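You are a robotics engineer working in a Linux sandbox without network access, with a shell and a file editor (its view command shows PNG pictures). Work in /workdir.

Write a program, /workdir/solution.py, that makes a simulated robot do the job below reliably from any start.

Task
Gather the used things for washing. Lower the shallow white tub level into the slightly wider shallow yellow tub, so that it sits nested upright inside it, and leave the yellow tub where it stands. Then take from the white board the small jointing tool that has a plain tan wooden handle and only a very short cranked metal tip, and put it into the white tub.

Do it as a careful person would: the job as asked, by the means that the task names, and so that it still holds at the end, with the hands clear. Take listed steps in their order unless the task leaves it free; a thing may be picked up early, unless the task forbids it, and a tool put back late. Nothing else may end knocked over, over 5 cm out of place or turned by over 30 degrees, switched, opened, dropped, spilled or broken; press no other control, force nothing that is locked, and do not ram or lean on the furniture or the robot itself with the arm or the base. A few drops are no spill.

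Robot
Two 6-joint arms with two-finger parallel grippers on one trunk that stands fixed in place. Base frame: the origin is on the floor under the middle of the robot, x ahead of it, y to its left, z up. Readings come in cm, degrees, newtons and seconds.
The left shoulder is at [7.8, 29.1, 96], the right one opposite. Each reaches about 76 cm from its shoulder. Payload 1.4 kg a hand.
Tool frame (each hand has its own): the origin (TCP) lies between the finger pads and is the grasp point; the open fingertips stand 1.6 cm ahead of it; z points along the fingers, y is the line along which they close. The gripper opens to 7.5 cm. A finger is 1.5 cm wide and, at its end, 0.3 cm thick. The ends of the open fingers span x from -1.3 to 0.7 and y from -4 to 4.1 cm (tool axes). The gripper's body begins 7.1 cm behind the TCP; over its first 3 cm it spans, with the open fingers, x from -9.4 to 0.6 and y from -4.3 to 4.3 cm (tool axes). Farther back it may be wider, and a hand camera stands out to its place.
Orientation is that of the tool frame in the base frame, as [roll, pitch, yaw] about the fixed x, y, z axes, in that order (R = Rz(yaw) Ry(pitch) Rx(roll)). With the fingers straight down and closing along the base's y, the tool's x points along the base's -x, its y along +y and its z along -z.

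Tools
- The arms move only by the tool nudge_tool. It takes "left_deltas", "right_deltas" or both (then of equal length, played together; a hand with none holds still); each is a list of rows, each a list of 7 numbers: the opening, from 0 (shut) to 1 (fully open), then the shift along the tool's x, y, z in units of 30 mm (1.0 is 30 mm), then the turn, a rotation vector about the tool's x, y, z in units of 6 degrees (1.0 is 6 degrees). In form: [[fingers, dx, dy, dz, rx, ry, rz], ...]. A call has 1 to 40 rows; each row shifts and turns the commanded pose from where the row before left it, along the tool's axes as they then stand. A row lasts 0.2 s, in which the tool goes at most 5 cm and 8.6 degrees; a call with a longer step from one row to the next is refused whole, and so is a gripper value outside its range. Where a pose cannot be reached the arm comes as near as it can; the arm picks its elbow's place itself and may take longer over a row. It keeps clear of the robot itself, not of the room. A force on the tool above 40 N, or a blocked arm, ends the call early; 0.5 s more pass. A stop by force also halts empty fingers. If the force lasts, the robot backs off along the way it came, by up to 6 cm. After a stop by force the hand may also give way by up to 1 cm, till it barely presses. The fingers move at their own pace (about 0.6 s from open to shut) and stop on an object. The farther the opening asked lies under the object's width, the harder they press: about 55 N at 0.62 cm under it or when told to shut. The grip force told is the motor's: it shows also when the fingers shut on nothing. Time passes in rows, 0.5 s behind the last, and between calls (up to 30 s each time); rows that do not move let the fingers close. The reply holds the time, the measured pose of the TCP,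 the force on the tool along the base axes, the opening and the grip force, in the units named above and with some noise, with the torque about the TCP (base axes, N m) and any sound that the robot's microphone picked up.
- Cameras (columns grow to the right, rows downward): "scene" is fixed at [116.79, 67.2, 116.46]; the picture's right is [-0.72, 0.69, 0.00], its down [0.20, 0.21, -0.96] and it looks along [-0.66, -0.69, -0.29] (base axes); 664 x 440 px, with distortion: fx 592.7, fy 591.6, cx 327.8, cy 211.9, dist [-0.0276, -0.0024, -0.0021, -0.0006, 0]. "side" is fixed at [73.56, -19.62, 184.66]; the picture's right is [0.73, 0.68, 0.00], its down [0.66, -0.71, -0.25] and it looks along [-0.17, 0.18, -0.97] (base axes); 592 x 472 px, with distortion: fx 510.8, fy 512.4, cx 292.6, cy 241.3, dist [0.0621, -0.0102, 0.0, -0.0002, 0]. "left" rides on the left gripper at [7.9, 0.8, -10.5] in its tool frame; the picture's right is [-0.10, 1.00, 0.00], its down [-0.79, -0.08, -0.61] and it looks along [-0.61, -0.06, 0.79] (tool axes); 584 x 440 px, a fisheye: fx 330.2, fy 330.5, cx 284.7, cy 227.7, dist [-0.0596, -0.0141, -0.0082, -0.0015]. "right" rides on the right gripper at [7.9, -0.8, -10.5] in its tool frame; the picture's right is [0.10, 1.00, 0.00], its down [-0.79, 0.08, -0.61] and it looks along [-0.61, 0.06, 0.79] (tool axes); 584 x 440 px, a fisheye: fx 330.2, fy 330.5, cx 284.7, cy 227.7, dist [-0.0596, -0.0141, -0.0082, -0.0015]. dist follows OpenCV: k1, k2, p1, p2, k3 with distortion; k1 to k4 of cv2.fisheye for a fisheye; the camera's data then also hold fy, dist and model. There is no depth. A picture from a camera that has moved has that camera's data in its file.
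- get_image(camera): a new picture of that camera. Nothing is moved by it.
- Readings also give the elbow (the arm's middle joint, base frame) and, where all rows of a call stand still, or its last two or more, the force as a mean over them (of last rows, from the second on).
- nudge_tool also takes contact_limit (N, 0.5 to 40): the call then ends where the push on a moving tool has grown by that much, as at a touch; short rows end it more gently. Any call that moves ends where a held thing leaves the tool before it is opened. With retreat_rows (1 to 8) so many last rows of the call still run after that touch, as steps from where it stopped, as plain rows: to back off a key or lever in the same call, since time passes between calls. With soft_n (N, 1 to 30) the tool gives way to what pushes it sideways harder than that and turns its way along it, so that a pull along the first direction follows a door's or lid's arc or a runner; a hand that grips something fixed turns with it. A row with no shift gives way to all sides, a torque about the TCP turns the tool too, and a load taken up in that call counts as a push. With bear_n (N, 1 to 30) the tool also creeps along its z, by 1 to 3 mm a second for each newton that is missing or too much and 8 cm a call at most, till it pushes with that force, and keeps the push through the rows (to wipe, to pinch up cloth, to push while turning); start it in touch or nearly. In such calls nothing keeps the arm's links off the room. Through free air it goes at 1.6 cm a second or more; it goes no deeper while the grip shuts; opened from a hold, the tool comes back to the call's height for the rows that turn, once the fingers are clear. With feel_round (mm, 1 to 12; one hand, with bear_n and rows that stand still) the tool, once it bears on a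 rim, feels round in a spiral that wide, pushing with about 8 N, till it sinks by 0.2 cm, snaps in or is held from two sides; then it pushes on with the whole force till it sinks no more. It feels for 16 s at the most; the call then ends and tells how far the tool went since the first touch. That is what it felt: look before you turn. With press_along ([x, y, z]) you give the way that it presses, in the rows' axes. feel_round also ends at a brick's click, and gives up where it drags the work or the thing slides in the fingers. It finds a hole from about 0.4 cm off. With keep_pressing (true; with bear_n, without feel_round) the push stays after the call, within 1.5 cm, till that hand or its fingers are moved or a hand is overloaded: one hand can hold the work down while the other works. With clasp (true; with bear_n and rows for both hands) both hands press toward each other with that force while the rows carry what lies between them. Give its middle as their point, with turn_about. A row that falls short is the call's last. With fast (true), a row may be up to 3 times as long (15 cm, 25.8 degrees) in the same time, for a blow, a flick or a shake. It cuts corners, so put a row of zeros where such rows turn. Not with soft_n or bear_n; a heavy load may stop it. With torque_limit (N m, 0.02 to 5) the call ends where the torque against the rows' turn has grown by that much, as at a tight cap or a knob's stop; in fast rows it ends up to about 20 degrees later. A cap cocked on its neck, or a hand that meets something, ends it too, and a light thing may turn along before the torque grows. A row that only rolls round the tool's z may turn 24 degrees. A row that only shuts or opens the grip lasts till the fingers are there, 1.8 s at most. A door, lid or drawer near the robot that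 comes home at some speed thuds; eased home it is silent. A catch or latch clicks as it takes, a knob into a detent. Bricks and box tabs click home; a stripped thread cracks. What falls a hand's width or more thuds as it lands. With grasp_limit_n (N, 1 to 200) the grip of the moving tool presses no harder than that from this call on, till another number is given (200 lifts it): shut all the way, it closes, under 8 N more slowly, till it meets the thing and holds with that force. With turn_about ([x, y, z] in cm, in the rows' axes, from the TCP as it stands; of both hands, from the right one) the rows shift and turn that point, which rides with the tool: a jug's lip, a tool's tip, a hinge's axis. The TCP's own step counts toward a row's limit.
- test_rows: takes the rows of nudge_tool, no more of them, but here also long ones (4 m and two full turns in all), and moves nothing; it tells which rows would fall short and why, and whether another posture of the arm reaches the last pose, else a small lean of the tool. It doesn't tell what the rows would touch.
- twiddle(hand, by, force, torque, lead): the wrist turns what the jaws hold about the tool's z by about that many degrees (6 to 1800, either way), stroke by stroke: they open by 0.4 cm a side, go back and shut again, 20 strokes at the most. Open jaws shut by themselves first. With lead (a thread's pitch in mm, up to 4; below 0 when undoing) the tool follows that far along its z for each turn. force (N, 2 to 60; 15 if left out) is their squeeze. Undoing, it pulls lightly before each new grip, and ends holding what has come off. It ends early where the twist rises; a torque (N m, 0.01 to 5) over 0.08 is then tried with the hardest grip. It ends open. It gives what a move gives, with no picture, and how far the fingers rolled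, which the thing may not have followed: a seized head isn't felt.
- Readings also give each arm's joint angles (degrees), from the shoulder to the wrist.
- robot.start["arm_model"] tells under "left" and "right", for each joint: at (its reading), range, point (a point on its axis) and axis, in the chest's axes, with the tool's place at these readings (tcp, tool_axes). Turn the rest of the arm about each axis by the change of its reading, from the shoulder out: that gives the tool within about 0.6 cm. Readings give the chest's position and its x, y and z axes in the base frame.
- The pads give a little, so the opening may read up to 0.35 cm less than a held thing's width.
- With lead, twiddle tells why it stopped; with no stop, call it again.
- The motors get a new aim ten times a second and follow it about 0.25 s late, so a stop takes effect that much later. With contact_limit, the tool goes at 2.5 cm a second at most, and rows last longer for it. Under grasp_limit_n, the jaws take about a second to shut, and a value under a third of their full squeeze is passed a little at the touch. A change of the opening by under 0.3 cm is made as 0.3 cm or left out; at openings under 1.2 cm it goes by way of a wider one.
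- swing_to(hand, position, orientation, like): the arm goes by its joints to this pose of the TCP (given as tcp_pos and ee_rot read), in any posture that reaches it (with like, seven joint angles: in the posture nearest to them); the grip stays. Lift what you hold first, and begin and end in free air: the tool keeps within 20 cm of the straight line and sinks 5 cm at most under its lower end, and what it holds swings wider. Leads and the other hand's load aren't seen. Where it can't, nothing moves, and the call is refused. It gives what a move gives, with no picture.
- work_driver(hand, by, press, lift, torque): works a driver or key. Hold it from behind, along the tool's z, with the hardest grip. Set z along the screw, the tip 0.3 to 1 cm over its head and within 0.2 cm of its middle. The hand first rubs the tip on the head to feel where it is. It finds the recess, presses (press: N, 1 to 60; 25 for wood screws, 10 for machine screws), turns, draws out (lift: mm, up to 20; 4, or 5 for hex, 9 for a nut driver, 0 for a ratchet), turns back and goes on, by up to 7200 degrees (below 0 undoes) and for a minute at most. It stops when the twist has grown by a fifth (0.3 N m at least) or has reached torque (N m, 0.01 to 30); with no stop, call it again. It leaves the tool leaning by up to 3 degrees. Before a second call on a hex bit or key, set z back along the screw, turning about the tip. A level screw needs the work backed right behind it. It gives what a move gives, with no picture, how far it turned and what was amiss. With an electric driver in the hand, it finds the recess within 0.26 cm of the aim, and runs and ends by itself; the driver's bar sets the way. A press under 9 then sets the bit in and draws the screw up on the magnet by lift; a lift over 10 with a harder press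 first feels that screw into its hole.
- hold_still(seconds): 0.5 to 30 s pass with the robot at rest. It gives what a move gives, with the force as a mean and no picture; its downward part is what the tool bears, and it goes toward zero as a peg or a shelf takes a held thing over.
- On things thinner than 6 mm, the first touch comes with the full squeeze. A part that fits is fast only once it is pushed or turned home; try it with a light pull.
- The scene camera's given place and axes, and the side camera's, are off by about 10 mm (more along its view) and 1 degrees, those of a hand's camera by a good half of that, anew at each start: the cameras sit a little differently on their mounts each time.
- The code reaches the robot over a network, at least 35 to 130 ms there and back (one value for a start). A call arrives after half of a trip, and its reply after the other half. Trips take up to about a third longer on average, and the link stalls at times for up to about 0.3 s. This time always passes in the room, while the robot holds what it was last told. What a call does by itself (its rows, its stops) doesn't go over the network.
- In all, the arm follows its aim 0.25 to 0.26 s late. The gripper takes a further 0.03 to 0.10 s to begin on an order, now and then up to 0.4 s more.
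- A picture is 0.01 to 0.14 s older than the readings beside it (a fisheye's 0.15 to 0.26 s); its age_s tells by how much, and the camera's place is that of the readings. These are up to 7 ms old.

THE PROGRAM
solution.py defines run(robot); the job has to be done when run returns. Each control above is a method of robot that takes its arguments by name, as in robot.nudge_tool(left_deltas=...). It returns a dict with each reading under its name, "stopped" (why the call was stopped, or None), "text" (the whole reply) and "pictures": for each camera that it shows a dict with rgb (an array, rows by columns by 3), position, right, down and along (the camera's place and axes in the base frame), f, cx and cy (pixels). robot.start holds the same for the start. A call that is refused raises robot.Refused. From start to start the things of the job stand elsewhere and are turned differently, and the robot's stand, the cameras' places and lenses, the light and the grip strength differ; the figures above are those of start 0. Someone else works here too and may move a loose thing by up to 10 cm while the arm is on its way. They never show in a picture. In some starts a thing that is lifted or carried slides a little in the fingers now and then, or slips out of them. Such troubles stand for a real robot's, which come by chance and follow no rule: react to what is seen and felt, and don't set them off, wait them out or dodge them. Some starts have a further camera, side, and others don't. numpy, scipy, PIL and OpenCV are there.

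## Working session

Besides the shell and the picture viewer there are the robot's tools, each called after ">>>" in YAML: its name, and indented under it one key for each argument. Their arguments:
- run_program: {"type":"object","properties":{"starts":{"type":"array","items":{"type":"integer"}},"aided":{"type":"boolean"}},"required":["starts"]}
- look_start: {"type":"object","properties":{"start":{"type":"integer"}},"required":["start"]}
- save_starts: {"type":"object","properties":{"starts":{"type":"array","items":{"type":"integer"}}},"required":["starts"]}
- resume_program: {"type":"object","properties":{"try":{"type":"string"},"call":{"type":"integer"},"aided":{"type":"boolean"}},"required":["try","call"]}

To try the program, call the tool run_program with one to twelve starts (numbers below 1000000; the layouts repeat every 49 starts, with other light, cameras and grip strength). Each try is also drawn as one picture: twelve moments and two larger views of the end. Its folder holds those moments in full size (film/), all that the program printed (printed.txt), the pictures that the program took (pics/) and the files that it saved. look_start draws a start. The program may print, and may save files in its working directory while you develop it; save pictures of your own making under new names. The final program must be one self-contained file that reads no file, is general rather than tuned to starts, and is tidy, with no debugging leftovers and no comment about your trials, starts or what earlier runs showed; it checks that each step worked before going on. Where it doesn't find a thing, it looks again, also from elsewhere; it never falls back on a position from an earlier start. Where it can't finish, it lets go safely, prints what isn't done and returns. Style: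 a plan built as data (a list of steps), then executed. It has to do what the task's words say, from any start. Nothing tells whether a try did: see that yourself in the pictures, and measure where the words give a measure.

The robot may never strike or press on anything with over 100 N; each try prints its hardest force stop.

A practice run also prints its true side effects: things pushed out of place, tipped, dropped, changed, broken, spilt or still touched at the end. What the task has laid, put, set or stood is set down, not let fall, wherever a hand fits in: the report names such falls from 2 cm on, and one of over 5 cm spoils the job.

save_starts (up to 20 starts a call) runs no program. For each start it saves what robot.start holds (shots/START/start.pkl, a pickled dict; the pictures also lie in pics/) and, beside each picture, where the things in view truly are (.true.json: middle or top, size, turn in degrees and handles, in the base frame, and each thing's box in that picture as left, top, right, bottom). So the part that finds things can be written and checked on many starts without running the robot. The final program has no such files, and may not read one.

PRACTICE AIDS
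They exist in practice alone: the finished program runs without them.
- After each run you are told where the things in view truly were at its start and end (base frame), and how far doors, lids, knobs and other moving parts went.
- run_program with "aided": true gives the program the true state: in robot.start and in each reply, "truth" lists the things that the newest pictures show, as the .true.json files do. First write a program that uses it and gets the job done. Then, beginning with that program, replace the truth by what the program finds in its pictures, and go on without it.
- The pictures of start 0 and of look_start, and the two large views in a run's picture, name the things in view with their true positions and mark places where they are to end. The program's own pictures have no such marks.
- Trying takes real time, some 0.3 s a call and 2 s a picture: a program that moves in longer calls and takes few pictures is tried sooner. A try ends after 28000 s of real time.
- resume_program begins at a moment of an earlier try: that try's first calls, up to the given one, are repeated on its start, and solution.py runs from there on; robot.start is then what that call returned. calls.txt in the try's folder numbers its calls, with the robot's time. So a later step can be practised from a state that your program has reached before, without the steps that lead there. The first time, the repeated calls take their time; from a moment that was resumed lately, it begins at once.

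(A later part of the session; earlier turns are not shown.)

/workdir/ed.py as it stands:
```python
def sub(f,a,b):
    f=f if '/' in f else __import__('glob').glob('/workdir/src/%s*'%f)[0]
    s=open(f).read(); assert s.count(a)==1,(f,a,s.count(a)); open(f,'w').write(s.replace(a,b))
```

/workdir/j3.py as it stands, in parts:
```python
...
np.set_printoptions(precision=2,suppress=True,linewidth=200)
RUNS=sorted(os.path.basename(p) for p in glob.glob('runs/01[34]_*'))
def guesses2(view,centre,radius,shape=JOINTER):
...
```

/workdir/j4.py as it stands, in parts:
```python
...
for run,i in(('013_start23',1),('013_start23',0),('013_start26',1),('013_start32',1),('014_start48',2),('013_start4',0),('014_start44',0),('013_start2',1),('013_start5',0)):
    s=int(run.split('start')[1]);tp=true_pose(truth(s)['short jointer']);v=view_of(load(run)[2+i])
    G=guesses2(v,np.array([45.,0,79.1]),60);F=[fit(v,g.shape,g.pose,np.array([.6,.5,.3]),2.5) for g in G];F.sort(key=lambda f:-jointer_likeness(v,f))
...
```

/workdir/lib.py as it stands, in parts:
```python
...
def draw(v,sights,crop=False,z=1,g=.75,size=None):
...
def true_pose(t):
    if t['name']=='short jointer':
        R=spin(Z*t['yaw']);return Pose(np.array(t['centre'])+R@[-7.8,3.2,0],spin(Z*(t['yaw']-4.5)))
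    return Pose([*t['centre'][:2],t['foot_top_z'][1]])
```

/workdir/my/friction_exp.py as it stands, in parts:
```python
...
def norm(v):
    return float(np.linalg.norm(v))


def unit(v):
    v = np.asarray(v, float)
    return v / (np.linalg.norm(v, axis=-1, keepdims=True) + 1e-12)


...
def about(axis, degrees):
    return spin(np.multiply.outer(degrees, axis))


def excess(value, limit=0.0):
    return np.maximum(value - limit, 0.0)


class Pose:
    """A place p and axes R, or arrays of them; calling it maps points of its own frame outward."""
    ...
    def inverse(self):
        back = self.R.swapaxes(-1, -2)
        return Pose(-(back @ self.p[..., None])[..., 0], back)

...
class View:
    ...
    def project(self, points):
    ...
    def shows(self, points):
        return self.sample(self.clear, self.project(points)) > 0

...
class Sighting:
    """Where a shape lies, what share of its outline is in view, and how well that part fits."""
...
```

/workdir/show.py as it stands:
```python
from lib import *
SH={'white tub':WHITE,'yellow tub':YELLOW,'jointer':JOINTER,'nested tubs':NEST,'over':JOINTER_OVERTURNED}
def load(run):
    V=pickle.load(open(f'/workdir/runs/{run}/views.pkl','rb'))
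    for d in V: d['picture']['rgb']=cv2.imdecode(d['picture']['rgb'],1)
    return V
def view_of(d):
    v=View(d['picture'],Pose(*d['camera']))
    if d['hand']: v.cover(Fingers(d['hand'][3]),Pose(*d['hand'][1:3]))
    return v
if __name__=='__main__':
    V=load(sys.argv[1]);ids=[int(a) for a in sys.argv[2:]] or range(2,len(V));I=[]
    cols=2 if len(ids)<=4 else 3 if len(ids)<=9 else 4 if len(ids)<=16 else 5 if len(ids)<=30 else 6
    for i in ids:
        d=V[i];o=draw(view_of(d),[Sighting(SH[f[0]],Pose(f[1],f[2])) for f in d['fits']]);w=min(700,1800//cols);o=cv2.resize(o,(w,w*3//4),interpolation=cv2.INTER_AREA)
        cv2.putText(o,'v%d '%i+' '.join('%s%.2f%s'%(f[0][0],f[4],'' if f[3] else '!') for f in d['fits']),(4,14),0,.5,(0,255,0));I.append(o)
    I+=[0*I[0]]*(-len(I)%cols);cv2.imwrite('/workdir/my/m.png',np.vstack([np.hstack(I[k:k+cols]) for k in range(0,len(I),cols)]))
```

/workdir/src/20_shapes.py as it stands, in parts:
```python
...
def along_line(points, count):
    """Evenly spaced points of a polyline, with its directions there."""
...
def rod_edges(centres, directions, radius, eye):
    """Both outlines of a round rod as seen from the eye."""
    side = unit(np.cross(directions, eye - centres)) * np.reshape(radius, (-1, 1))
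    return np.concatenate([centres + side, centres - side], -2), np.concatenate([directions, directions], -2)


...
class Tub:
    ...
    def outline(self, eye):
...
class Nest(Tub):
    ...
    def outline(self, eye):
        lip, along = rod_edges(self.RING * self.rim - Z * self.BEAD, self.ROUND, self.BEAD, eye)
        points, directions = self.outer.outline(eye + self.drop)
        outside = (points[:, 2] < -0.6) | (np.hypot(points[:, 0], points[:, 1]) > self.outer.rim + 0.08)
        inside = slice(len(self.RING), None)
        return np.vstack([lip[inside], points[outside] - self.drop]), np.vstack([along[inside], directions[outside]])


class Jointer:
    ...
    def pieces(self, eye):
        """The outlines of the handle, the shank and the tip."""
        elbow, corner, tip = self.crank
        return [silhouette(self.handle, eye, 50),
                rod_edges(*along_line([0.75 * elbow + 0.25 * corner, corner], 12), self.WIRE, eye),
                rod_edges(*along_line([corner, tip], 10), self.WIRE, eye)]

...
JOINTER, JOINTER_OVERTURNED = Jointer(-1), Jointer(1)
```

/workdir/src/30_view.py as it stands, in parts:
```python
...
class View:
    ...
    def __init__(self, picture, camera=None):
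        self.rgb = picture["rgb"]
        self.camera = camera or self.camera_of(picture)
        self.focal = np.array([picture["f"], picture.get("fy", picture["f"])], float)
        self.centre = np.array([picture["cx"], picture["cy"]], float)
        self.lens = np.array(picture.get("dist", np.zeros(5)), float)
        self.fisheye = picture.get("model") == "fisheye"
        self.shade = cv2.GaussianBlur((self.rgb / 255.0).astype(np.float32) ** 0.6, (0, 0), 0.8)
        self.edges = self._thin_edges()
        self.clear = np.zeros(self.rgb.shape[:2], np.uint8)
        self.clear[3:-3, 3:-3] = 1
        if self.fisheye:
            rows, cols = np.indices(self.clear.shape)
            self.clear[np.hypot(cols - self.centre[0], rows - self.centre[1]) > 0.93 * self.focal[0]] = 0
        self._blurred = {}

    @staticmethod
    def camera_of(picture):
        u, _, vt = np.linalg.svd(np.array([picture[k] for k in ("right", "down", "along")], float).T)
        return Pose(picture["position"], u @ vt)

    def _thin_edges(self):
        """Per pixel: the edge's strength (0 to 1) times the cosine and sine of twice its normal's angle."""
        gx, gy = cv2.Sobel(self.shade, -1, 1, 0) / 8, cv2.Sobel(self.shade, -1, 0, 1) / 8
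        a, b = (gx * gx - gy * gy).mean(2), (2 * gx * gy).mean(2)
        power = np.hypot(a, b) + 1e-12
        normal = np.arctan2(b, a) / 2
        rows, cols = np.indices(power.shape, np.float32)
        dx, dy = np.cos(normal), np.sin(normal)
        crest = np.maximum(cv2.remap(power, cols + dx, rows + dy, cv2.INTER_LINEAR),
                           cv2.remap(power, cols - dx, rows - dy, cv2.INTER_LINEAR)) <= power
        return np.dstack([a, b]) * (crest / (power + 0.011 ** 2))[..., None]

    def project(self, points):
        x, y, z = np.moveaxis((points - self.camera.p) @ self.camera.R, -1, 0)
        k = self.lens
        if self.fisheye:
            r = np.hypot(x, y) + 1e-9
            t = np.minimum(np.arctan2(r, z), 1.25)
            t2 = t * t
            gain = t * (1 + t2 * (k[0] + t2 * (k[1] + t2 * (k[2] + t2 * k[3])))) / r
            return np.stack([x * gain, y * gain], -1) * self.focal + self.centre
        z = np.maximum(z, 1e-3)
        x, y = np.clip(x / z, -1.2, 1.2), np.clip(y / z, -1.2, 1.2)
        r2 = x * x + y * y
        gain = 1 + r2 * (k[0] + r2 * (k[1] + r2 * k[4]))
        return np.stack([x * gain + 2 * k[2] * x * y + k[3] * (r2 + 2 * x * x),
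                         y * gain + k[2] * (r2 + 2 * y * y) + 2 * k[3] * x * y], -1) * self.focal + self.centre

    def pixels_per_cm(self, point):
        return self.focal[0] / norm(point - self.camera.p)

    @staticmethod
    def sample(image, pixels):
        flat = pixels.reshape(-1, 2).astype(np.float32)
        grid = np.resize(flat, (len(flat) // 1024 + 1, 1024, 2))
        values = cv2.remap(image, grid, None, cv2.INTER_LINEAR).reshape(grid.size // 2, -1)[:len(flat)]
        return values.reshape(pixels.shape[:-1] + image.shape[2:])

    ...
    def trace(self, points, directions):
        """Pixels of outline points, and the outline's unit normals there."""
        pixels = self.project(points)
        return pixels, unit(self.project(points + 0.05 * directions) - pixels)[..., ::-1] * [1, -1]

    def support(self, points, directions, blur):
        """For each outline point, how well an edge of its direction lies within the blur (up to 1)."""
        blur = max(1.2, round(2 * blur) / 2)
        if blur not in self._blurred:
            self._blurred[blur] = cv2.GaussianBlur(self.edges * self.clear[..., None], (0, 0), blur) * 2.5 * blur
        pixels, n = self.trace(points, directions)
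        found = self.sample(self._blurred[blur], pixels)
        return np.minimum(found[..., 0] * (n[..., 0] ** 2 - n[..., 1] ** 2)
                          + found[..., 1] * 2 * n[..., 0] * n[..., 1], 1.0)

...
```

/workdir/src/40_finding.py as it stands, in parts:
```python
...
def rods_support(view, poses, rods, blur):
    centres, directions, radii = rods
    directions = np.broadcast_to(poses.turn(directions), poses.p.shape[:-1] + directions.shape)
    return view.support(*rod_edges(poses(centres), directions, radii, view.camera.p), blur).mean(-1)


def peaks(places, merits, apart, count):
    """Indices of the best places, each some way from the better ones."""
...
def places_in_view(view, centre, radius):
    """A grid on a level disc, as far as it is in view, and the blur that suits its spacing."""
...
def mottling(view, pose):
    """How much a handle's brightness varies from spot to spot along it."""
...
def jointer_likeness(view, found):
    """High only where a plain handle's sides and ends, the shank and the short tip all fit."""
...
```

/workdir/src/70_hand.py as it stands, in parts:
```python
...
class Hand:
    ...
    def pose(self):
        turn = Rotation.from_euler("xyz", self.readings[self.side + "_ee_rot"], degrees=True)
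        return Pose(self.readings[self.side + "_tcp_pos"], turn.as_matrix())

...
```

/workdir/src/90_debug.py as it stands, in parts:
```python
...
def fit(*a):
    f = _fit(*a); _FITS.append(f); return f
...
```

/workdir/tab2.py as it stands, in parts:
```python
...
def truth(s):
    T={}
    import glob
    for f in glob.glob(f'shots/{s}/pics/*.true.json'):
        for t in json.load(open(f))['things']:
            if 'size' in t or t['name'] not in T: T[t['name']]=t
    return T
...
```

View /workdir/my/m.png

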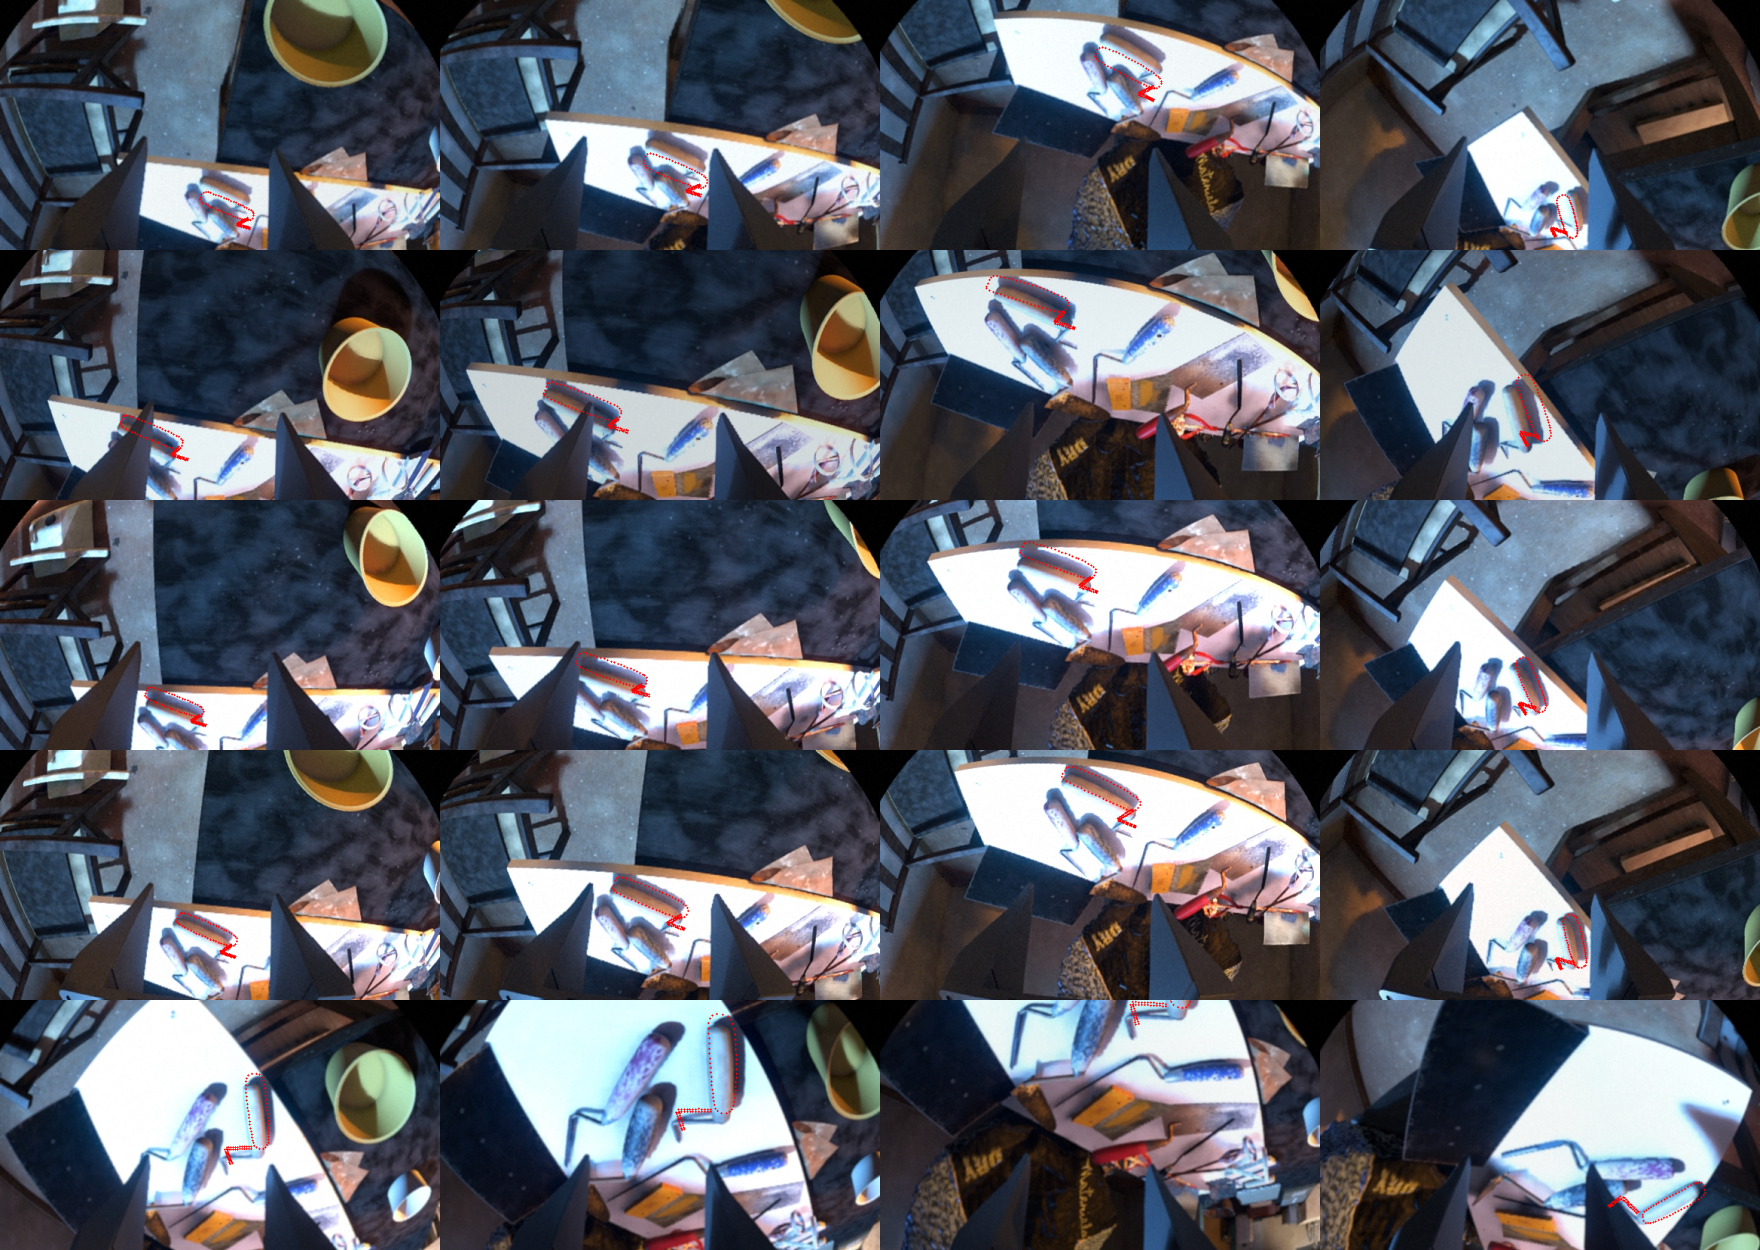

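```bash
cd /workdir; python - <<'E'
from ed import sub
sub('30','''        self.edges = self._thin_edges()
''','''        self.marks = {"edge": self._edges(), "line": self._lines()}
''')
s=open('src/30_view.py').read()
a=s.index('    def _thin_edges');b=s.index('    def project')
s=s[:a]+'''    @staticmethod
    def _beside(image, a, b, distance):
        """The image's values on both sides of each pixel, across the direction that (a, b) encodes."""
        normal = np.arctan2(b, a) / 2
        rows, cols = np.indices(image.shape, np.float32)
        return [cv2.remap(image, cols + d * np.cos(normal), rows + d * np.sin(normal), cv2.INTER_LINEAR,
                          borderMode=cv2.BORDER_REPLICATE) for d in (distance, -distance)]

    def _edges(self):
        """Per pixel: an edge's strength (0 to 1) times the cosine and sine of twice its normal's angle."""
        gx, gy = cv2.Sobel(self.shade, -1, 1, 0) / 8, cv2.Sobel(self.shade, -1, 0, 1) / 8
        a, b = (gx * gx - gy * gy).mean(2), (2 * gx * gy).mean(2)
        power = np.hypot(a, b)
        crest = np.maximum(*self._beside(power, a, b, 1.0)) <= power
        return np.dstack([a, b]) * (crest / (power + 0.011 ** 2))[..., None]

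    def _lines(self):
        """The same for thin lines: dark ones on a bright ground and bright ones on a dark ground."""
        grey = self.shade.mean(2)
        grey = grey * np.where(cv2.blur(grey, (21, 21)) > 0.4, 1, -1).astype(np.float32)
        smooth = cv2.GaussianBlur(self.shade.mean(2), (0, 0), 1.6)
        xx, xy, yy = (cv2.Sobel(smooth, -1, 2 - n, n) * np.sign(grey) for n in range(3))
        a, b = xx - yy, 2 * xy
        bend = xx + yy + np.hypot(a, b)
        crest = np.maximum(*self._beside(bend, a, b, 1.0)) <= bend
        depth = excess(np.minimum(*self._beside(self.shade.mean(2), a, b, 5.0)) * np.sign(grey), grey)
        return unit(np.dstack([a, b])).astype(np.float32) * (crest * depth ** 2 / (depth ** 2 + 0.06 ** 2))[..., None]

'''+s[b:]
s=s.replace('''    def support(self, points, directions, blur):
        """For each outline point, how well an edge of its direction lies within the blur (up to 1)."""
        blur = max(1.2, round(2 * blur) / 2)
        if blur not in self._blurred:
            self._blurred[blur] = cv2.GaussianBlur(self.edges * self.clear[..., None], (0, 0), blur) * 2.5 * blur
        pixels, n = self.trace(points, directions)
        found = self.sample(self._blurred[blur], pixels)''','''    def support(self, points, directions, blur, mark="edge"):
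        """For each point, how well an edge or line of its direction lies within the blur (up to 1)."""
        blur = max(1.2, round(2 * blur) / 2)
        if (mark, blur) not in self._blurred:
            marks = self.marks[mark] * self.clear[..., None]
            self._blurred[mark, blur] = cv2.GaussianBlur(marks, (0, 0), blur) * 2.5 * blur
        pixels, n = self.trace(points, directions)
        found = self.sample(self._blurred[mark, blur], pixels)''')
open('src/30_view.py','w').write(s)
E
cat > j5.py <<'E'
from j3 import *
I=[]
for run,k in [('016_start23',4),('016_start26',4),('016_start13',3),('016_start2',2)]:
    v=view_of(load(run)[k]);L=np.linalg.norm(v.marks['line'],axis=2)*v.clear;E=np.linalg.norm(v.marks['edge'],axis=2)*v.clear
    I.append(np.hstack([v.rgb[:260,100:520,::-1],(np.dstack([E*.6,E*.6+L*.4,L])*255).astype(np.uint8)[:260,100:520]]))
cv2.imwrite('my/m.png',np.hstack([np.vstack(I[:2]),np.vstack(I[2:])]))
E
python j5.py
```

```text
(no output)
```

View /workdir/my/m.png

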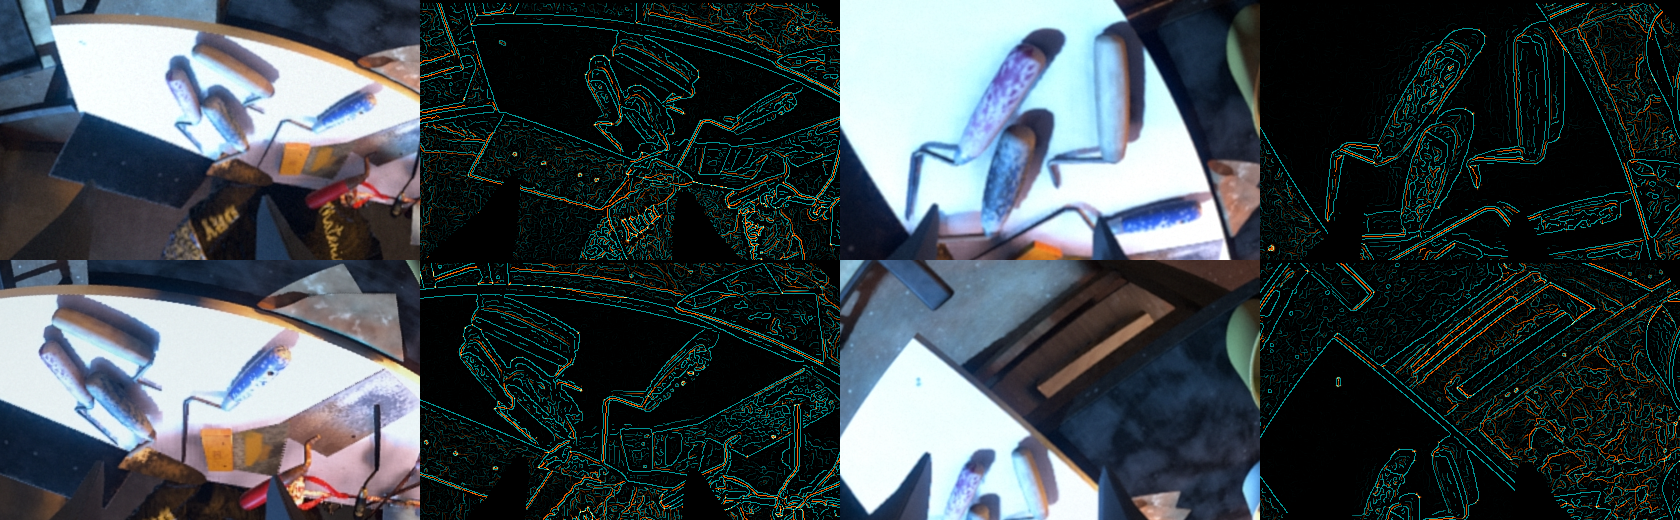

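```bash
cd /workdir; cat > j6.py <<'E'
from show import *
import os
from multiprocessing import Pool
np.set_printoptions(precision=2,suppress=True,linewidth=200)
CASES=[(os.path.basename(p),k) for p in sorted(glob.glob('runs/016_*')) for k in range(2,8)]+[(os.path.basename(p),2) for p in sorted(glob.glob('runs/01[34]_*'))]
def line_support(view,poses,ends,count,blur):
    points,directions=along_line(ends,count)
    return view.support(poses(points),np.broadcast_to(poses.turn(directions),poses.p.shape[:-1]+directions.shape),blur,"line").mean(-1)
def crank(view,shape,poses,blur):
    e,c,t=shape.crank
    return line_support(view,poses,[.75*e+.25*c,c],4,blur),line_support(view,poses,[c,t],3,blur)
def merit(view,shape,poses,blur):
    e,c,t=shape.crank
    sh,ti=crank(view,shape,poses,blur)
    be=line_support(view,poses,[t+(t-c)*.3,t+(t-c)*.9],3,blur)
    bar=along_line([X*1,X*10.5],6)
    h=rods_support(view,poses,bar+(1.22,),blur)
    P=np.array([sh,ti,h])
    return P.mean(0)+P.min(0)+.5*h-.7*excess(be)
def guesses3(view,centre,radius,shape=JOINTER,n=8):
    places,blur=places_in_view(view,centre,radius)
    places=places[unit(view.camera.p-places)[:,2]>0.42]
    if not len(places): return []
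    blur=0.3*np.median(view.focal[0]/np.linalg.norm(places-view.camera.p,axis=1))
    corner=shape.crank[1]
    turns=about(Z,np.arange(0,360,12.))
    m=np.array([np.minimum(*crank(view,shape,Pose(places-R@corner,R),blur)) for R in turns])
    k,i=np.unravel_index(np.argsort(-m.ravel())[:600],m.shape)
    turn,far=np.reshape(np.meshgrid(np.arange(-6,7,3.),[.86,.93,1,1.07,1.15]),(2,-1))
    R=(turns[k][:,None]@about(Z,turn)).reshape(-1,3,3)
    at=(view.camera.p+(places[i]-view.camera.p)[:,None]*far[:,None]).reshape(-1,3)
    poses=Pose(at-R@corner,R)
    M=merit(view,shape,poses,blur*.8)
    return [Sighting(shape,poses[j],M[j]) for j in peaks(view.project(poses(np.array([X*2,corner]))).reshape(-1,4),M,20,n)]
def feats(view,found):
    eye = found.pose.inverse()(view.camera.p)
    (points, directions), *cr = found.shape.pieces(eye)
    butt, front, left = points[:, 0] < 0.45, points[:, 0] > 10.85, points @ np.cross(X, eye) > 0
    handle = [(points[part], directions[part]) for part in (butt, front, left & ~butt & ~front, ~left & ~butt & ~front)]
    S=[]
    for points, directions in handle + cr:
        shown = view.shows(found.pose(points))
        S.append(view.support(found.pose(points[shown]), found.pose.turn(directions[shown]), 1.5).mean() if shown.sum()>=3 else np.nan)
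    e,c,t=found.shape.crank
    S+=[*crank(view,found.shape,found.pose,2.),line_support(view,found.pose,[t+(t-c)*.3,t+(t-c)*.9],3,2.5),mottling(view,found.pose)*30]
    return S
def one(case):
    run,k=case
    s=int(run.split('start')[1])%49;tp=true_pose(truth(s)['short jointer']);v=view_of(load(run)[k])
    t=time.process_time();G=guesses3(v,np.array([45.,0,78.1]),60);t=time.process_time()-t
    F=[fit(v,g.shape,g.pose,np.array([.6,.5,.3]),2.5) for g in G];L=[jointer_likeness(v,f) for f in F]
    vis=v.shows(tp(JOINTER.outline(tp.inverse()(v.camera.p))[0])).mean()
    def good(f):
        a=v.project(f.pose(np.array([X*0,X*11,JOINTER.crank[2]])))-v.project(tp(np.array([X*0,X*11,JOINTER.crank[2]])));return norm(a.mean(0))<45 and abs(a-a.mean(0)).max()<16
    return dict(case=case,vis=vis,t=t,G=[g.score for g in G],gok=[good(g) for g in G],ok=[good(f) for f in F],L=L,F=[feats(v,f) for f in F],P=[(f.pose.p,f.pose.R) for f in F])
if __name__=='__main__':
    with Pool(2) as p: R=p.map(one,CASES,1)
    pickle.dump(R,open('my/j6.pkl','wb'))
    for r in R:
        ok=np.array(r['ok']);L=np.array(r['L']);G=np.array(r['G'])
        if len(ok): print(r['case'][0][2:].replace('_start',':'),r['case'][1],'v%.1f'%r['vis'],'r%d'%(ok.argmax() if ok.any() else -1),'G %.1f/%.1f'%(G[ok].max(initial=0),G[~ok].max(initial=0)),'L %.2f/%.2f'%(L[ok].max(initial=0),L[~ok].max(initial=0)),end=' | ' if r['case'][1] in(2,3,5,6) else '\n')
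    print(np.mean([r['t'] for r in R]))
E
time OMP_NUM_THREADS=1 python j6.py
```

```text
6:0 2 v1.0 r0 G 1.5/1.3 L 0.69/0.52 | 6:0 3 v1.0 r0 G 1.6/1.4 L 0.70/0.40 | 6:0 4 v0.7 r-1 G 0.0/1.7 L 0.00/0.39
6:0 5 v1.0 r0 G 1.4/1.3 L 0.65/0.52 | 6:0 6 v1.0 r0 G 1.8/1.5 L 0.67/0.41 | 6:0 7 v0.7 r2 G 1.3/1.5 L 0.66/0.44
6:13 2 v1.0 r0 G 1.5/1.1 L 0.61/0.36 | 6:13 3 v1.0 r0 G 1.5/1.5 L 0.57/0.47 | 6:13 4 v0.5 r-1 G 0.0/1.5 L 0.00/0.43
6:13 5 v1.0 r0 G 1.1/1.1 L 0.43/0.42 | 6:13 6 v1.0 r0 G 1.9/1.6 L 0.62/0.42 | 6:13 7 v0.8 r-1 G 0.0/1.3 L 0.00/0.44
6:2 2 v1.0 r1 G 1.4/1.5 L 0.64/0.51 | 6:2 3 v1.0 r0 G 1.5/1.4 L 0.67/0.41 | 6:2 4 v0.8 r3 G 1.3/1.5 L 0.61/0.40
6:2 5 v1.0 r1 G 1.2/1.3 L 0.59/0.41 | 6:2 6 v1.0 r0 G 1.8/1.6 L 0.58/0.42 | 6:2 7 v0.6 r-1 G 0.0/1.8 L 0.00/0.39
6:23 2 v1.0 r0 G 1.2/1.0 L 0.51/0.37 | 6:23 3 v1.0 r0 G 1.1/1.0 L 0.48/0.46 | 6:23 4 v1.0 r1 G 1.5/1.5 L 0.57/0.45
6:23 5 v0.8 r0 G 1.0/1.0 L 0.42/0.40 | 6:23 6 v1.0 r3 G 1.2/1.6 L 0.44/0.43 | 6:23 7 v0.9 r0 G 1.2/1.1 L 0.54/0.45
6:26 2 v0.8 r-1 G 0.0/1.4 L 0.00/0.39 | 6:26 3 v1.0 r4 G 1.1/1.4 L 0.00/0.42 | 6:26 4 v1.0 r0 G 1.4/1.2 L 0.55/0.35
6:26 5 v0.9 r1 G 1.2/1.4 L 0.35/0.48 | 6:26 6 v0.8 r-1 G 0.0/1.0 L 0.00/0.41 | 6:26 7 v1.0 r3 G 1.2/1.7 L 0.63/0.38
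6:3 2 v1.0 r0 G 1.4/1.2 L 0.63/0.40 | 6:3 3 v0.9 r0 G 1.5/1.3 L 0.66/0.35 | 6:3 4 v0.0 r-1 G 0.0/1.5 L 0.00/0.44
6:3 5 v1.0 r0 G 1.2/1.2 L 0.61/0.39 | 6:3 6 v1.0 r0 G 1.7/1.5 L 0.57/0.46 | 6:3 7 v0.6 r-1 G 0.0/1.4 L 0.00/0.43
6:32 2 v1.0 r1 G 1.1/1.3 L 0.48/0.51 | 6:32 3 v0.9 r0 G 1.4/1.3 L 0.50/0.47 | 6:32 4 v1.0 r0 G 1.4/1.2 L 0.37/0.35
6:32 5 v1.0 r3 G 0.9/1.4 L 0.55/0.36 | 6:32 6 v0.9 r4 G 1.1/1.4 L 0.40/0.49 | 6:32 7 v1.0 r3 G 1.3/1.6 L 0.53/0.46
6:44 2 v1.0 r1 G 1.1/1.2 L 0.67/0.45 | 6:44 3 v0.9 r1 G 1.4/1.5 L 0.65/0.36 | 6:44 4 v0.1 r-1 G 0.0/1.6 L 0.00/0.39
6:44 5 v1.0 r0 G 1.4/1.3 L 0.59/0.39 | 6:44 6 v1.0 r0 G 1.9/1.5 L 0.61/0.44 | 6:44 7 v0.6 r-1 G 0.0/1.6 L 0.00/0.49
6:46 2 v1.0 r1 G 1.2/1.3 L 0.60/0.36 | 6:46 3 v1.0 r0 G 1.4/1.1 L 0.58/0.35 | 6:46 4 v1.0 r0 G 1.3/1.2 L 0.53/0.43
6:46 5 v1.0 r0 G 1.2/1.1 L 0.46/0.50 | 6:46 6 v1.0 r3 G 1.3/1.5 L 0.57/0.53 | 6:46 7 v1.0 r0 G 1.4/1.2 L 0.63/0.31
6:72 2 v1.0 r0 G 1.3/0.9 L 0.48/0.53 | 6:72 3 v0.8 r0 G 1.3/1.2 L 0.52/0.31 | 6:72 4 v1.0 r0 G 1.6/1.3 L 0.65/0.46
6:72 5 v0.4 r0 G 1.2/0.9 L 0.46/0.40 | 6:72 6 v1.0 r3 G 1.4/1.8 L 0.42/0.45 | 6:72 7 v0.9 r2 G 1.0/1.2 L 0.32/0.48
6:75 2 v0.8 r-1 G 0.0/1.5 L 0.00/0.39 | 6:75 3 v0.9 r3 G 1.0/1.6 L 0.52/0.37 | 6:75 4 v1.0 r0 G 1.3/1.3 L 0.60/0.39
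6:75 5 v0.9 r1 G 1.0/1.3 L 0.49/0.46 | 6:75 6 v0.5 r-1 G 0.0/1.1 L 0.00/0.39 | 6:75 7 v1.0 r2 G 1.3/1.8 L 0.68/0.45
6:81 2 v1.0 r0 G 1.4/1.1 L 0.46/0.43 | 6:81 3 v0.9 r0 G 1.4/1.3 L 0.48/0.49 | 6:81 4 v1.0 r0 G 1.3/1.2 L 0.49/0.39
6:81 5 v1.0 r1 G 1.1/1.3 L 0.54/0.32 | 6:81 6 v0.7 r-1 G 0.0/1.6 L 0.00/0.47 | 6:81 7 v1.0 r0 G 1.4/1.2 L 0.58/0.33
3:0 2 v1.0 r1 G 1.5/1.7 L 0.66/0.51 | 3:13 2 v1.0 r0 G 1.7/1.3 L 0.68/0.38 | 3:18 2 v1.0 r0 G 1.8/1.3 L 0.68/0.37 | 3:2 2 v1.0 r0 G 1.6/1.5 L 0.66/0.51 | 3:23 2 v1.0 r0 G 1.1/1.0 L 0.48/0.33 | 3:26 2 v0.9 r-1 G 0.0/1.4 L 0.00/0.41 | 3:3 2 v1.0 r0 G 1.7/1.3 L 0.51/0.36 | 3:32 2 v1.0 r0 G 1.4/1.2 L 0.43/0.36 | 3:4 2 v1.0 r1 G 1.4/1.6 L 0.58/0.45 | 3:5 2 v1.0 r0 G 1.9/1.5 L 0.69/0.53 | 3:6 2 v1.0 r1 G 1.0/1.1 L 0.64/0.39 | 3:8 2 v1.0 r0 G 1.8/1.5 L 0.67/0.43 | 4:34 2 v1.0 r0 G 1.4/1.3 L 0.60/0.39 | 4:41 2 v1.0 r0 G 1.5/1.4 L 0.62/0.42 | 4:44 2 v1.0 r1 G 1.4/1.4 L 0.52/0.39 | 4:46 2 v1.0 r1 G 1.2/1.2 L 0.59/0.46 | 4:48 2 v1.0 r0 G 1.7/1.6 L 0.69/0.54 | 4:50 2 v1.0 r0 G 1.6/1.4 L 0.52/0.51 | 4:52 2 v1.0 r0 G 1.6/1.4 L 0.68/0.36 | 4:54 2 v1.0 r2 G 1.3/1.4 L 0.64/0.50 | 4:55 2 v1.0 r1 G 1.4/1.4 L 0.62/0.41 | 4:57 2 v1.0 r0 G 1.7/1.5 L 0.67/0.38 | 4:58 2 v1.0 r0 G 1.7/1.5 L 0.70/0.48 | 4:59 2 v1.0 r0 G 1.8/1.4 L 0.71/0.42 | 0.7792843800833342
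real	1m49.664s
user	3m27.141s
sys	0m7.380s
```

```bash
cd /workdir; cat > j7.py <<'E'
from j6 import *
from scipy.optimize import minimize
R=pickle.load(open('my/j6.pkl','rb'))
F=[];y=[];C=[]
for n,r in enumerate(R):
    ok=np.array(r['ok']);L=np.array(r['L'])
    for j in range(len(ok)):
        if ok[j] and L[j]<L[ok].max(): continue
        F.append(r['F'][j]);y.append(ok[j]);C.append((n,j))
F=np.array(F);y=np.array(y)
print('butt front left right shankE tipE shankL tipL beyond mot')
for q in (5,25,50,75,95): print(q,np.nanpercentile(F[y],q,axis=0),np.nanpercentile(F[~y],q,axis=0))
G=np.where(np.isnan(F),.2,F);G[:,9]=np.minimum(G[:,9],1.5)
A=np.c_[G,np.minimum(G[:,6],G[:,7]),np.minimum(G[:,2],G[:,3]),np.minimum(G[:,0],G[:,1]),np.ones(len(G))]
w=minimize(lambda w:np.logaddexp(0,-(2*y-1)*(A@w)).sum()+.03*w[:-1]@w[:-1],np.zeros(A.shape[1])).x;print(w)
s=A@w;print(np.sort(s[y])[:15],np.sort(s[~y])[::-1][:15])
I=[]
for k in list(np.where(~y)[0][np.argsort(-s[~y])][:12])+list(np.where(y)[0][np.argsort(s[y])][:6]):
    n,j=C[k];run,i=R[n]['case'];v=view_of(load(run)[i]);o=draw(v,[Sighting(JOINTER,Pose(*R[n]['P'][j]))],crop=True,size=290,g=1)
    o=cv2.copyMakeBorder(o,0,300-o.shape[0],0,300-o.shape[1],0);cv2.putText(o,'%.1f'%s[k],(4,290),0,.7,(0,255,0),2);I.append(o)
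cv2.imwrite('my/m.png',np.vstack([np.hstack(I[k:k+6]) for k in range(0,18,6)]))
E
python j7.py
```

```text
butt front left right shankE tipE shankL tipL beyond mot
5 [ 0.07  0.24  0.17  0.58  0.38  0.34  0.2   0.21 -0.17  0.12] [-0.18 -0.21  0.08  0.03  0.23  0.14  0.05  0.   -0.17  0.05]
25 [ 0.39  0.52  0.38  0.67  0.66  0.57  0.46  0.47 -0.04  0.16] [-0.02 -0.04  0.34  0.3   0.52  0.36  0.28  0.16 -0.    0.16]
50 [ 0.49  0.65  0.61  0.78  0.81  0.64  0.68  0.59 -0.    0.2 ] [0.09 0.07 0.53 0.53 0.7  0.51 0.58 0.34 0.03 0.33]
75 [0.59 0.71 0.71 0.82 0.9  0.69 0.8  0.7  0.01 0.26] [0.25 0.24 0.77 0.78 0.84 0.73 0.74 0.57 0.27 0.64]
95 [0.67 0.78 0.83 0.9  0.95 0.78 0.88 0.81 0.06 0.35] [0.54 0.46 0.92 0.98 0.95 0.91 0.89 0.88 0.89 1.37]
[  4.62   9.44  -3.47   0.8    0.68   4.09   0.38   4.31  -4.75   0.35  -0.44   5.44   1.64 -12.34]
[-4.15 -3.63 -2.71 -1.6  -1.29 -1.19 -0.92 -0.83 -0.81 -0.81 -0.77 -0.69 -0.47 -0.23 -0.18] [ 2.8   0.77  0.17 -0.28 -0.36 -0.52 -0.65 -0.66 -0.74 -0.78 -0.97 -0.98 -0.99 -1.03 -1.03]
```

View /workdir/my/m.png

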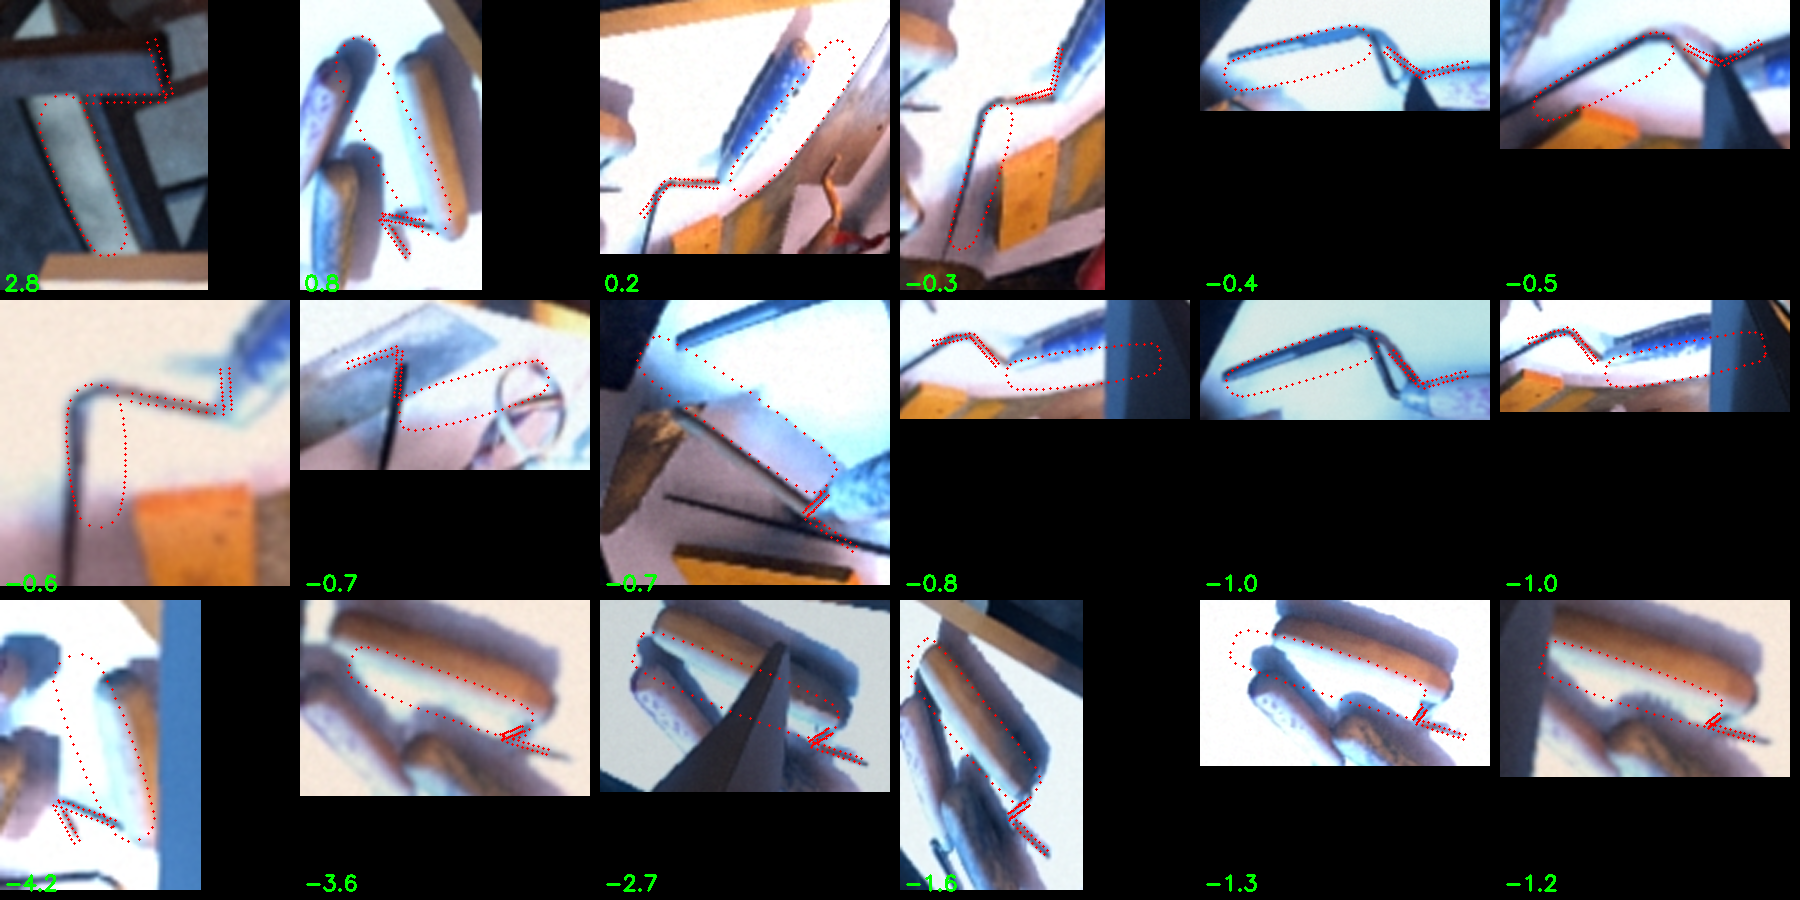

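```bash
cd /workdir; python - <<'E'
from ed import sub
f='/workdir/j6.py'
sub(f,'''def merit(''','''def tint(view,shape,poses):
    e,c,t=shape.crank
    around=np.array([t+X*1.2,t+X*.5-c*Y*.25,(t+c)/2-c*Y*.3,t-c*Y*.6,t-c*Y*.9+X*0,t+c*Y*.22])
    ground=np.median(view.sample(view.shade,view.project(poses(around))),-2)
    axis,d=along_line([X*.8,X*10.6],7)
    d=np.broadcast_to(poses.turn(d),poses.p.shape[:-1]+d.shape)
    inner=view.sample(view.shade,view.project(np.concatenate([poses(axis),rod_edges(poses(axis),d,.75,view.camera.p)[0]],-2)))
    rel=np.log((inner+.03)/(ground[...,None,:]+.03))
    con=np.minimum(abs(rel).max(-1)/.15,1).mean(-1)
    warm=(rel[...,0]-rel[...,2]).reshape(rel.shape[:-2]+(3,7))
    return con,np.median(warm,-1).max(-1),ground.mean(-1)
def merit(''')
sub(f,"return P.mean(0)+P.min(0)+.5*h-.7*excess(be)","return P.mean(0)+P.min(0)+.5*h-.7*excess(be)-1.5*excess(.85,tint(view,shape,poses)[0])")
sub(f,"mottling(view,found.pose)*30]","mottling(view,found.pose)*30,*tint(view,found.shape,found.pose)]")
sub('/workdir/j7.py',"beyond mot","beyond mot con warm ground")
sub('/workdir/j7.py',"G[:,9]=np.minimum(G[:,9],1.5)","G[:,9]=np.clip(G[:,9],.3,1.5);G[:,10]=np.minimum(G[:,10],.8);G[:,11]=np.clip(G[:,11],-.1,.1)*3;G[:,12]=0")
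E
OMP_NUM_THREADS=1 python j6.py | tr '|' '\n' | awk '$4!="r0" && $3>="v0.8"' | tr '\n' '|'; python j7.py
```

```text
 6:13 7 v0.8 r-1 G 0.0/1.3 L 0.00/0.53|6:2 2 v1.0 r1 G 1.4/1.5 L 0.64/0.61 | 6:2 4 v0.8 r2 G 1.3/1.5 L 0.61/0.42|6:2 5 v1.0 r1 G 1.2/1.3 L 0.59/0.40 | 6:23 4 v1.0 r1 G 1.5/1.5 L 0.57/0.45| 6:23 6 v1.0 r2 G 1.2/1.6 L 0.44/0.43 |6:26 2 v0.8 r-1 G 0.0/1.4 L 0.00/0.39 | 6:26 3 v1.0 r3 G 1.1/1.4 L 0.00/0.42 | 6:26 6 v0.8 r-1 G 0.0/1.0 L 0.00/0.37 | 6:26 7 v1.0 r2 G 1.2/1.7 L 0.63/0.38|6:32 2 v1.0 r3 G 1.1/1.3 L 0.39/0.51 | 6:32 3 v0.9 r1 G 1.2/1.3 L 0.50/0.47 | 6:32 4 v1.0 r1 G 1.1/1.1 L 0.35/0.31|6:32 5 v1.0 r3 G 0.9/1.4 L 0.55/0.36 | 6:32 6 v0.9 r2 G 1.1/1.3 L 0.40/0.41 | 6:32 7 v1.0 r3 G 1.3/1.6 L 0.53/0.46| 6:44 3 v0.9 r1 G 1.4/1.5 L 0.65/0.40 |6:46 2 v1.0 r1 G 1.2/1.3 L 0.60/0.36 | 6:46 6 v1.0 r2 G 1.3/1.5 L 0.57/0.48 | 6:72 6 v1.0 r3 G 1.4/1.8 L 0.42/0.45 | 6:72 7 v0.9 r5 G 0.9/1.2 L 0.50/0.48|6:75 2 v0.8 r-1 G 0.0/1.5 L 0.00/0.39 | 6:75 3 v0.9 r2 G 1.0/1.6 L 0.52/0.37 |6:75 5 v0.9 r1 G 1.0/1.0 L 0.49/0.46 | 6:75 7 v1.0 r1 G 1.3/1.8 L 0.65/0.43| 6:81 3 v0.9 r1 G 1.2/1.3 L 0.48/0.49 | 6:81 4 v1.0 r1 G 1.1/1.2 L 0.49/0.39|6:81 5 v1.0 r1 G 1.1/1.3 L 0.54/0.32 |3:0 2 v1.0 r1 G 1.5/1.7 L 0.66/0.35 | 3:26 2 v0.9 r5 G 0.9/1.4 L 0.42/0.38 | 3:4 2 v1.0 r1 G 1.4/1.6 L 0.58/0.39 | 3:6 2 v1.0 r1 G 1.0/1.1 L 0.64/0.39 | 4:44 2 v1.0 r1 G 1.4/1.4 L 0.52/0.39 | 4:46 2 v1.0 r1 G 1.2/1.2 L 0.59/0.34 | 4:54 2 v1.0 r2 G 1.2/1.4 L 0.64/0.40 | 4:55 2 v1.0 r1 G 1.4/1.4 L 0.62/0.41 |butt front left right shankE tipE shankL tipL beyond mot con warm ground
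5 [ 0.08  0.24  0.19  0.57  0.38  0.34  0.24  0.21 -0.16  0.12  0.78 -0.15  0.9 ] [-0.19 -0.21  0.09  0.03  0.2   0.08  0.02 -0.01 -0.25  0.06  0.73 -0.37  0.27]
25 [ 0.42  0.53  0.38  0.67  0.62  0.57  0.43  0.47 -0.04  0.16  0.89 -0.    0.95] [-0.04 -0.05  0.32  0.31  0.46  0.32  0.24  0.12 -0.    0.2   0.89 -0.15  0.4 ]
50 [ 0.51  0.65  0.63  0.77  0.79  0.64  0.68  0.59 -0.    0.2   0.95  0.22  0.98] [0.09 0.09 0.53 0.52 0.67 0.48 0.48 0.3  0.02 0.37 0.97 0.03 0.79]
75 [0.6  0.71 0.71 0.82 0.89 0.69 0.8  0.7  0.01 0.26 0.99 0.32 1.  ] [0.27 0.26 0.76 0.75 0.83 0.68 0.72 0.48 0.26 0.7  1.   0.19 0.95]
95 [0.67 0.78 0.82 0.89 0.95 0.78 0.88 0.81 0.06 0.35 1.   0.42 1.  ] [0.53 0.48 0.91 0.98 0.96 0.9  0.88 0.88 0.88 1.49 1.   0.52 1.  ]
[  4.79   8.49  -3.98   0.66  -0.99   3.24   1.67   6.38  -3.82  -2.37   0.33   1.19   0.    -0.46   6.57   1.14 -11.28]
[-5.02 -3.44 -3.12 -1.54 -1.07 -0.86 -0.73 -0.47 -0.33 -0.2  -0.08  0.08  0.25  0.45  0.58] [ 3.12 -0.4  -0.44 -0.45 -0.57 -0.64 -0.91 -1.12 -1.14 -1.28 -1.28 -1.31 -1.31 -1.31 -1.35]
```

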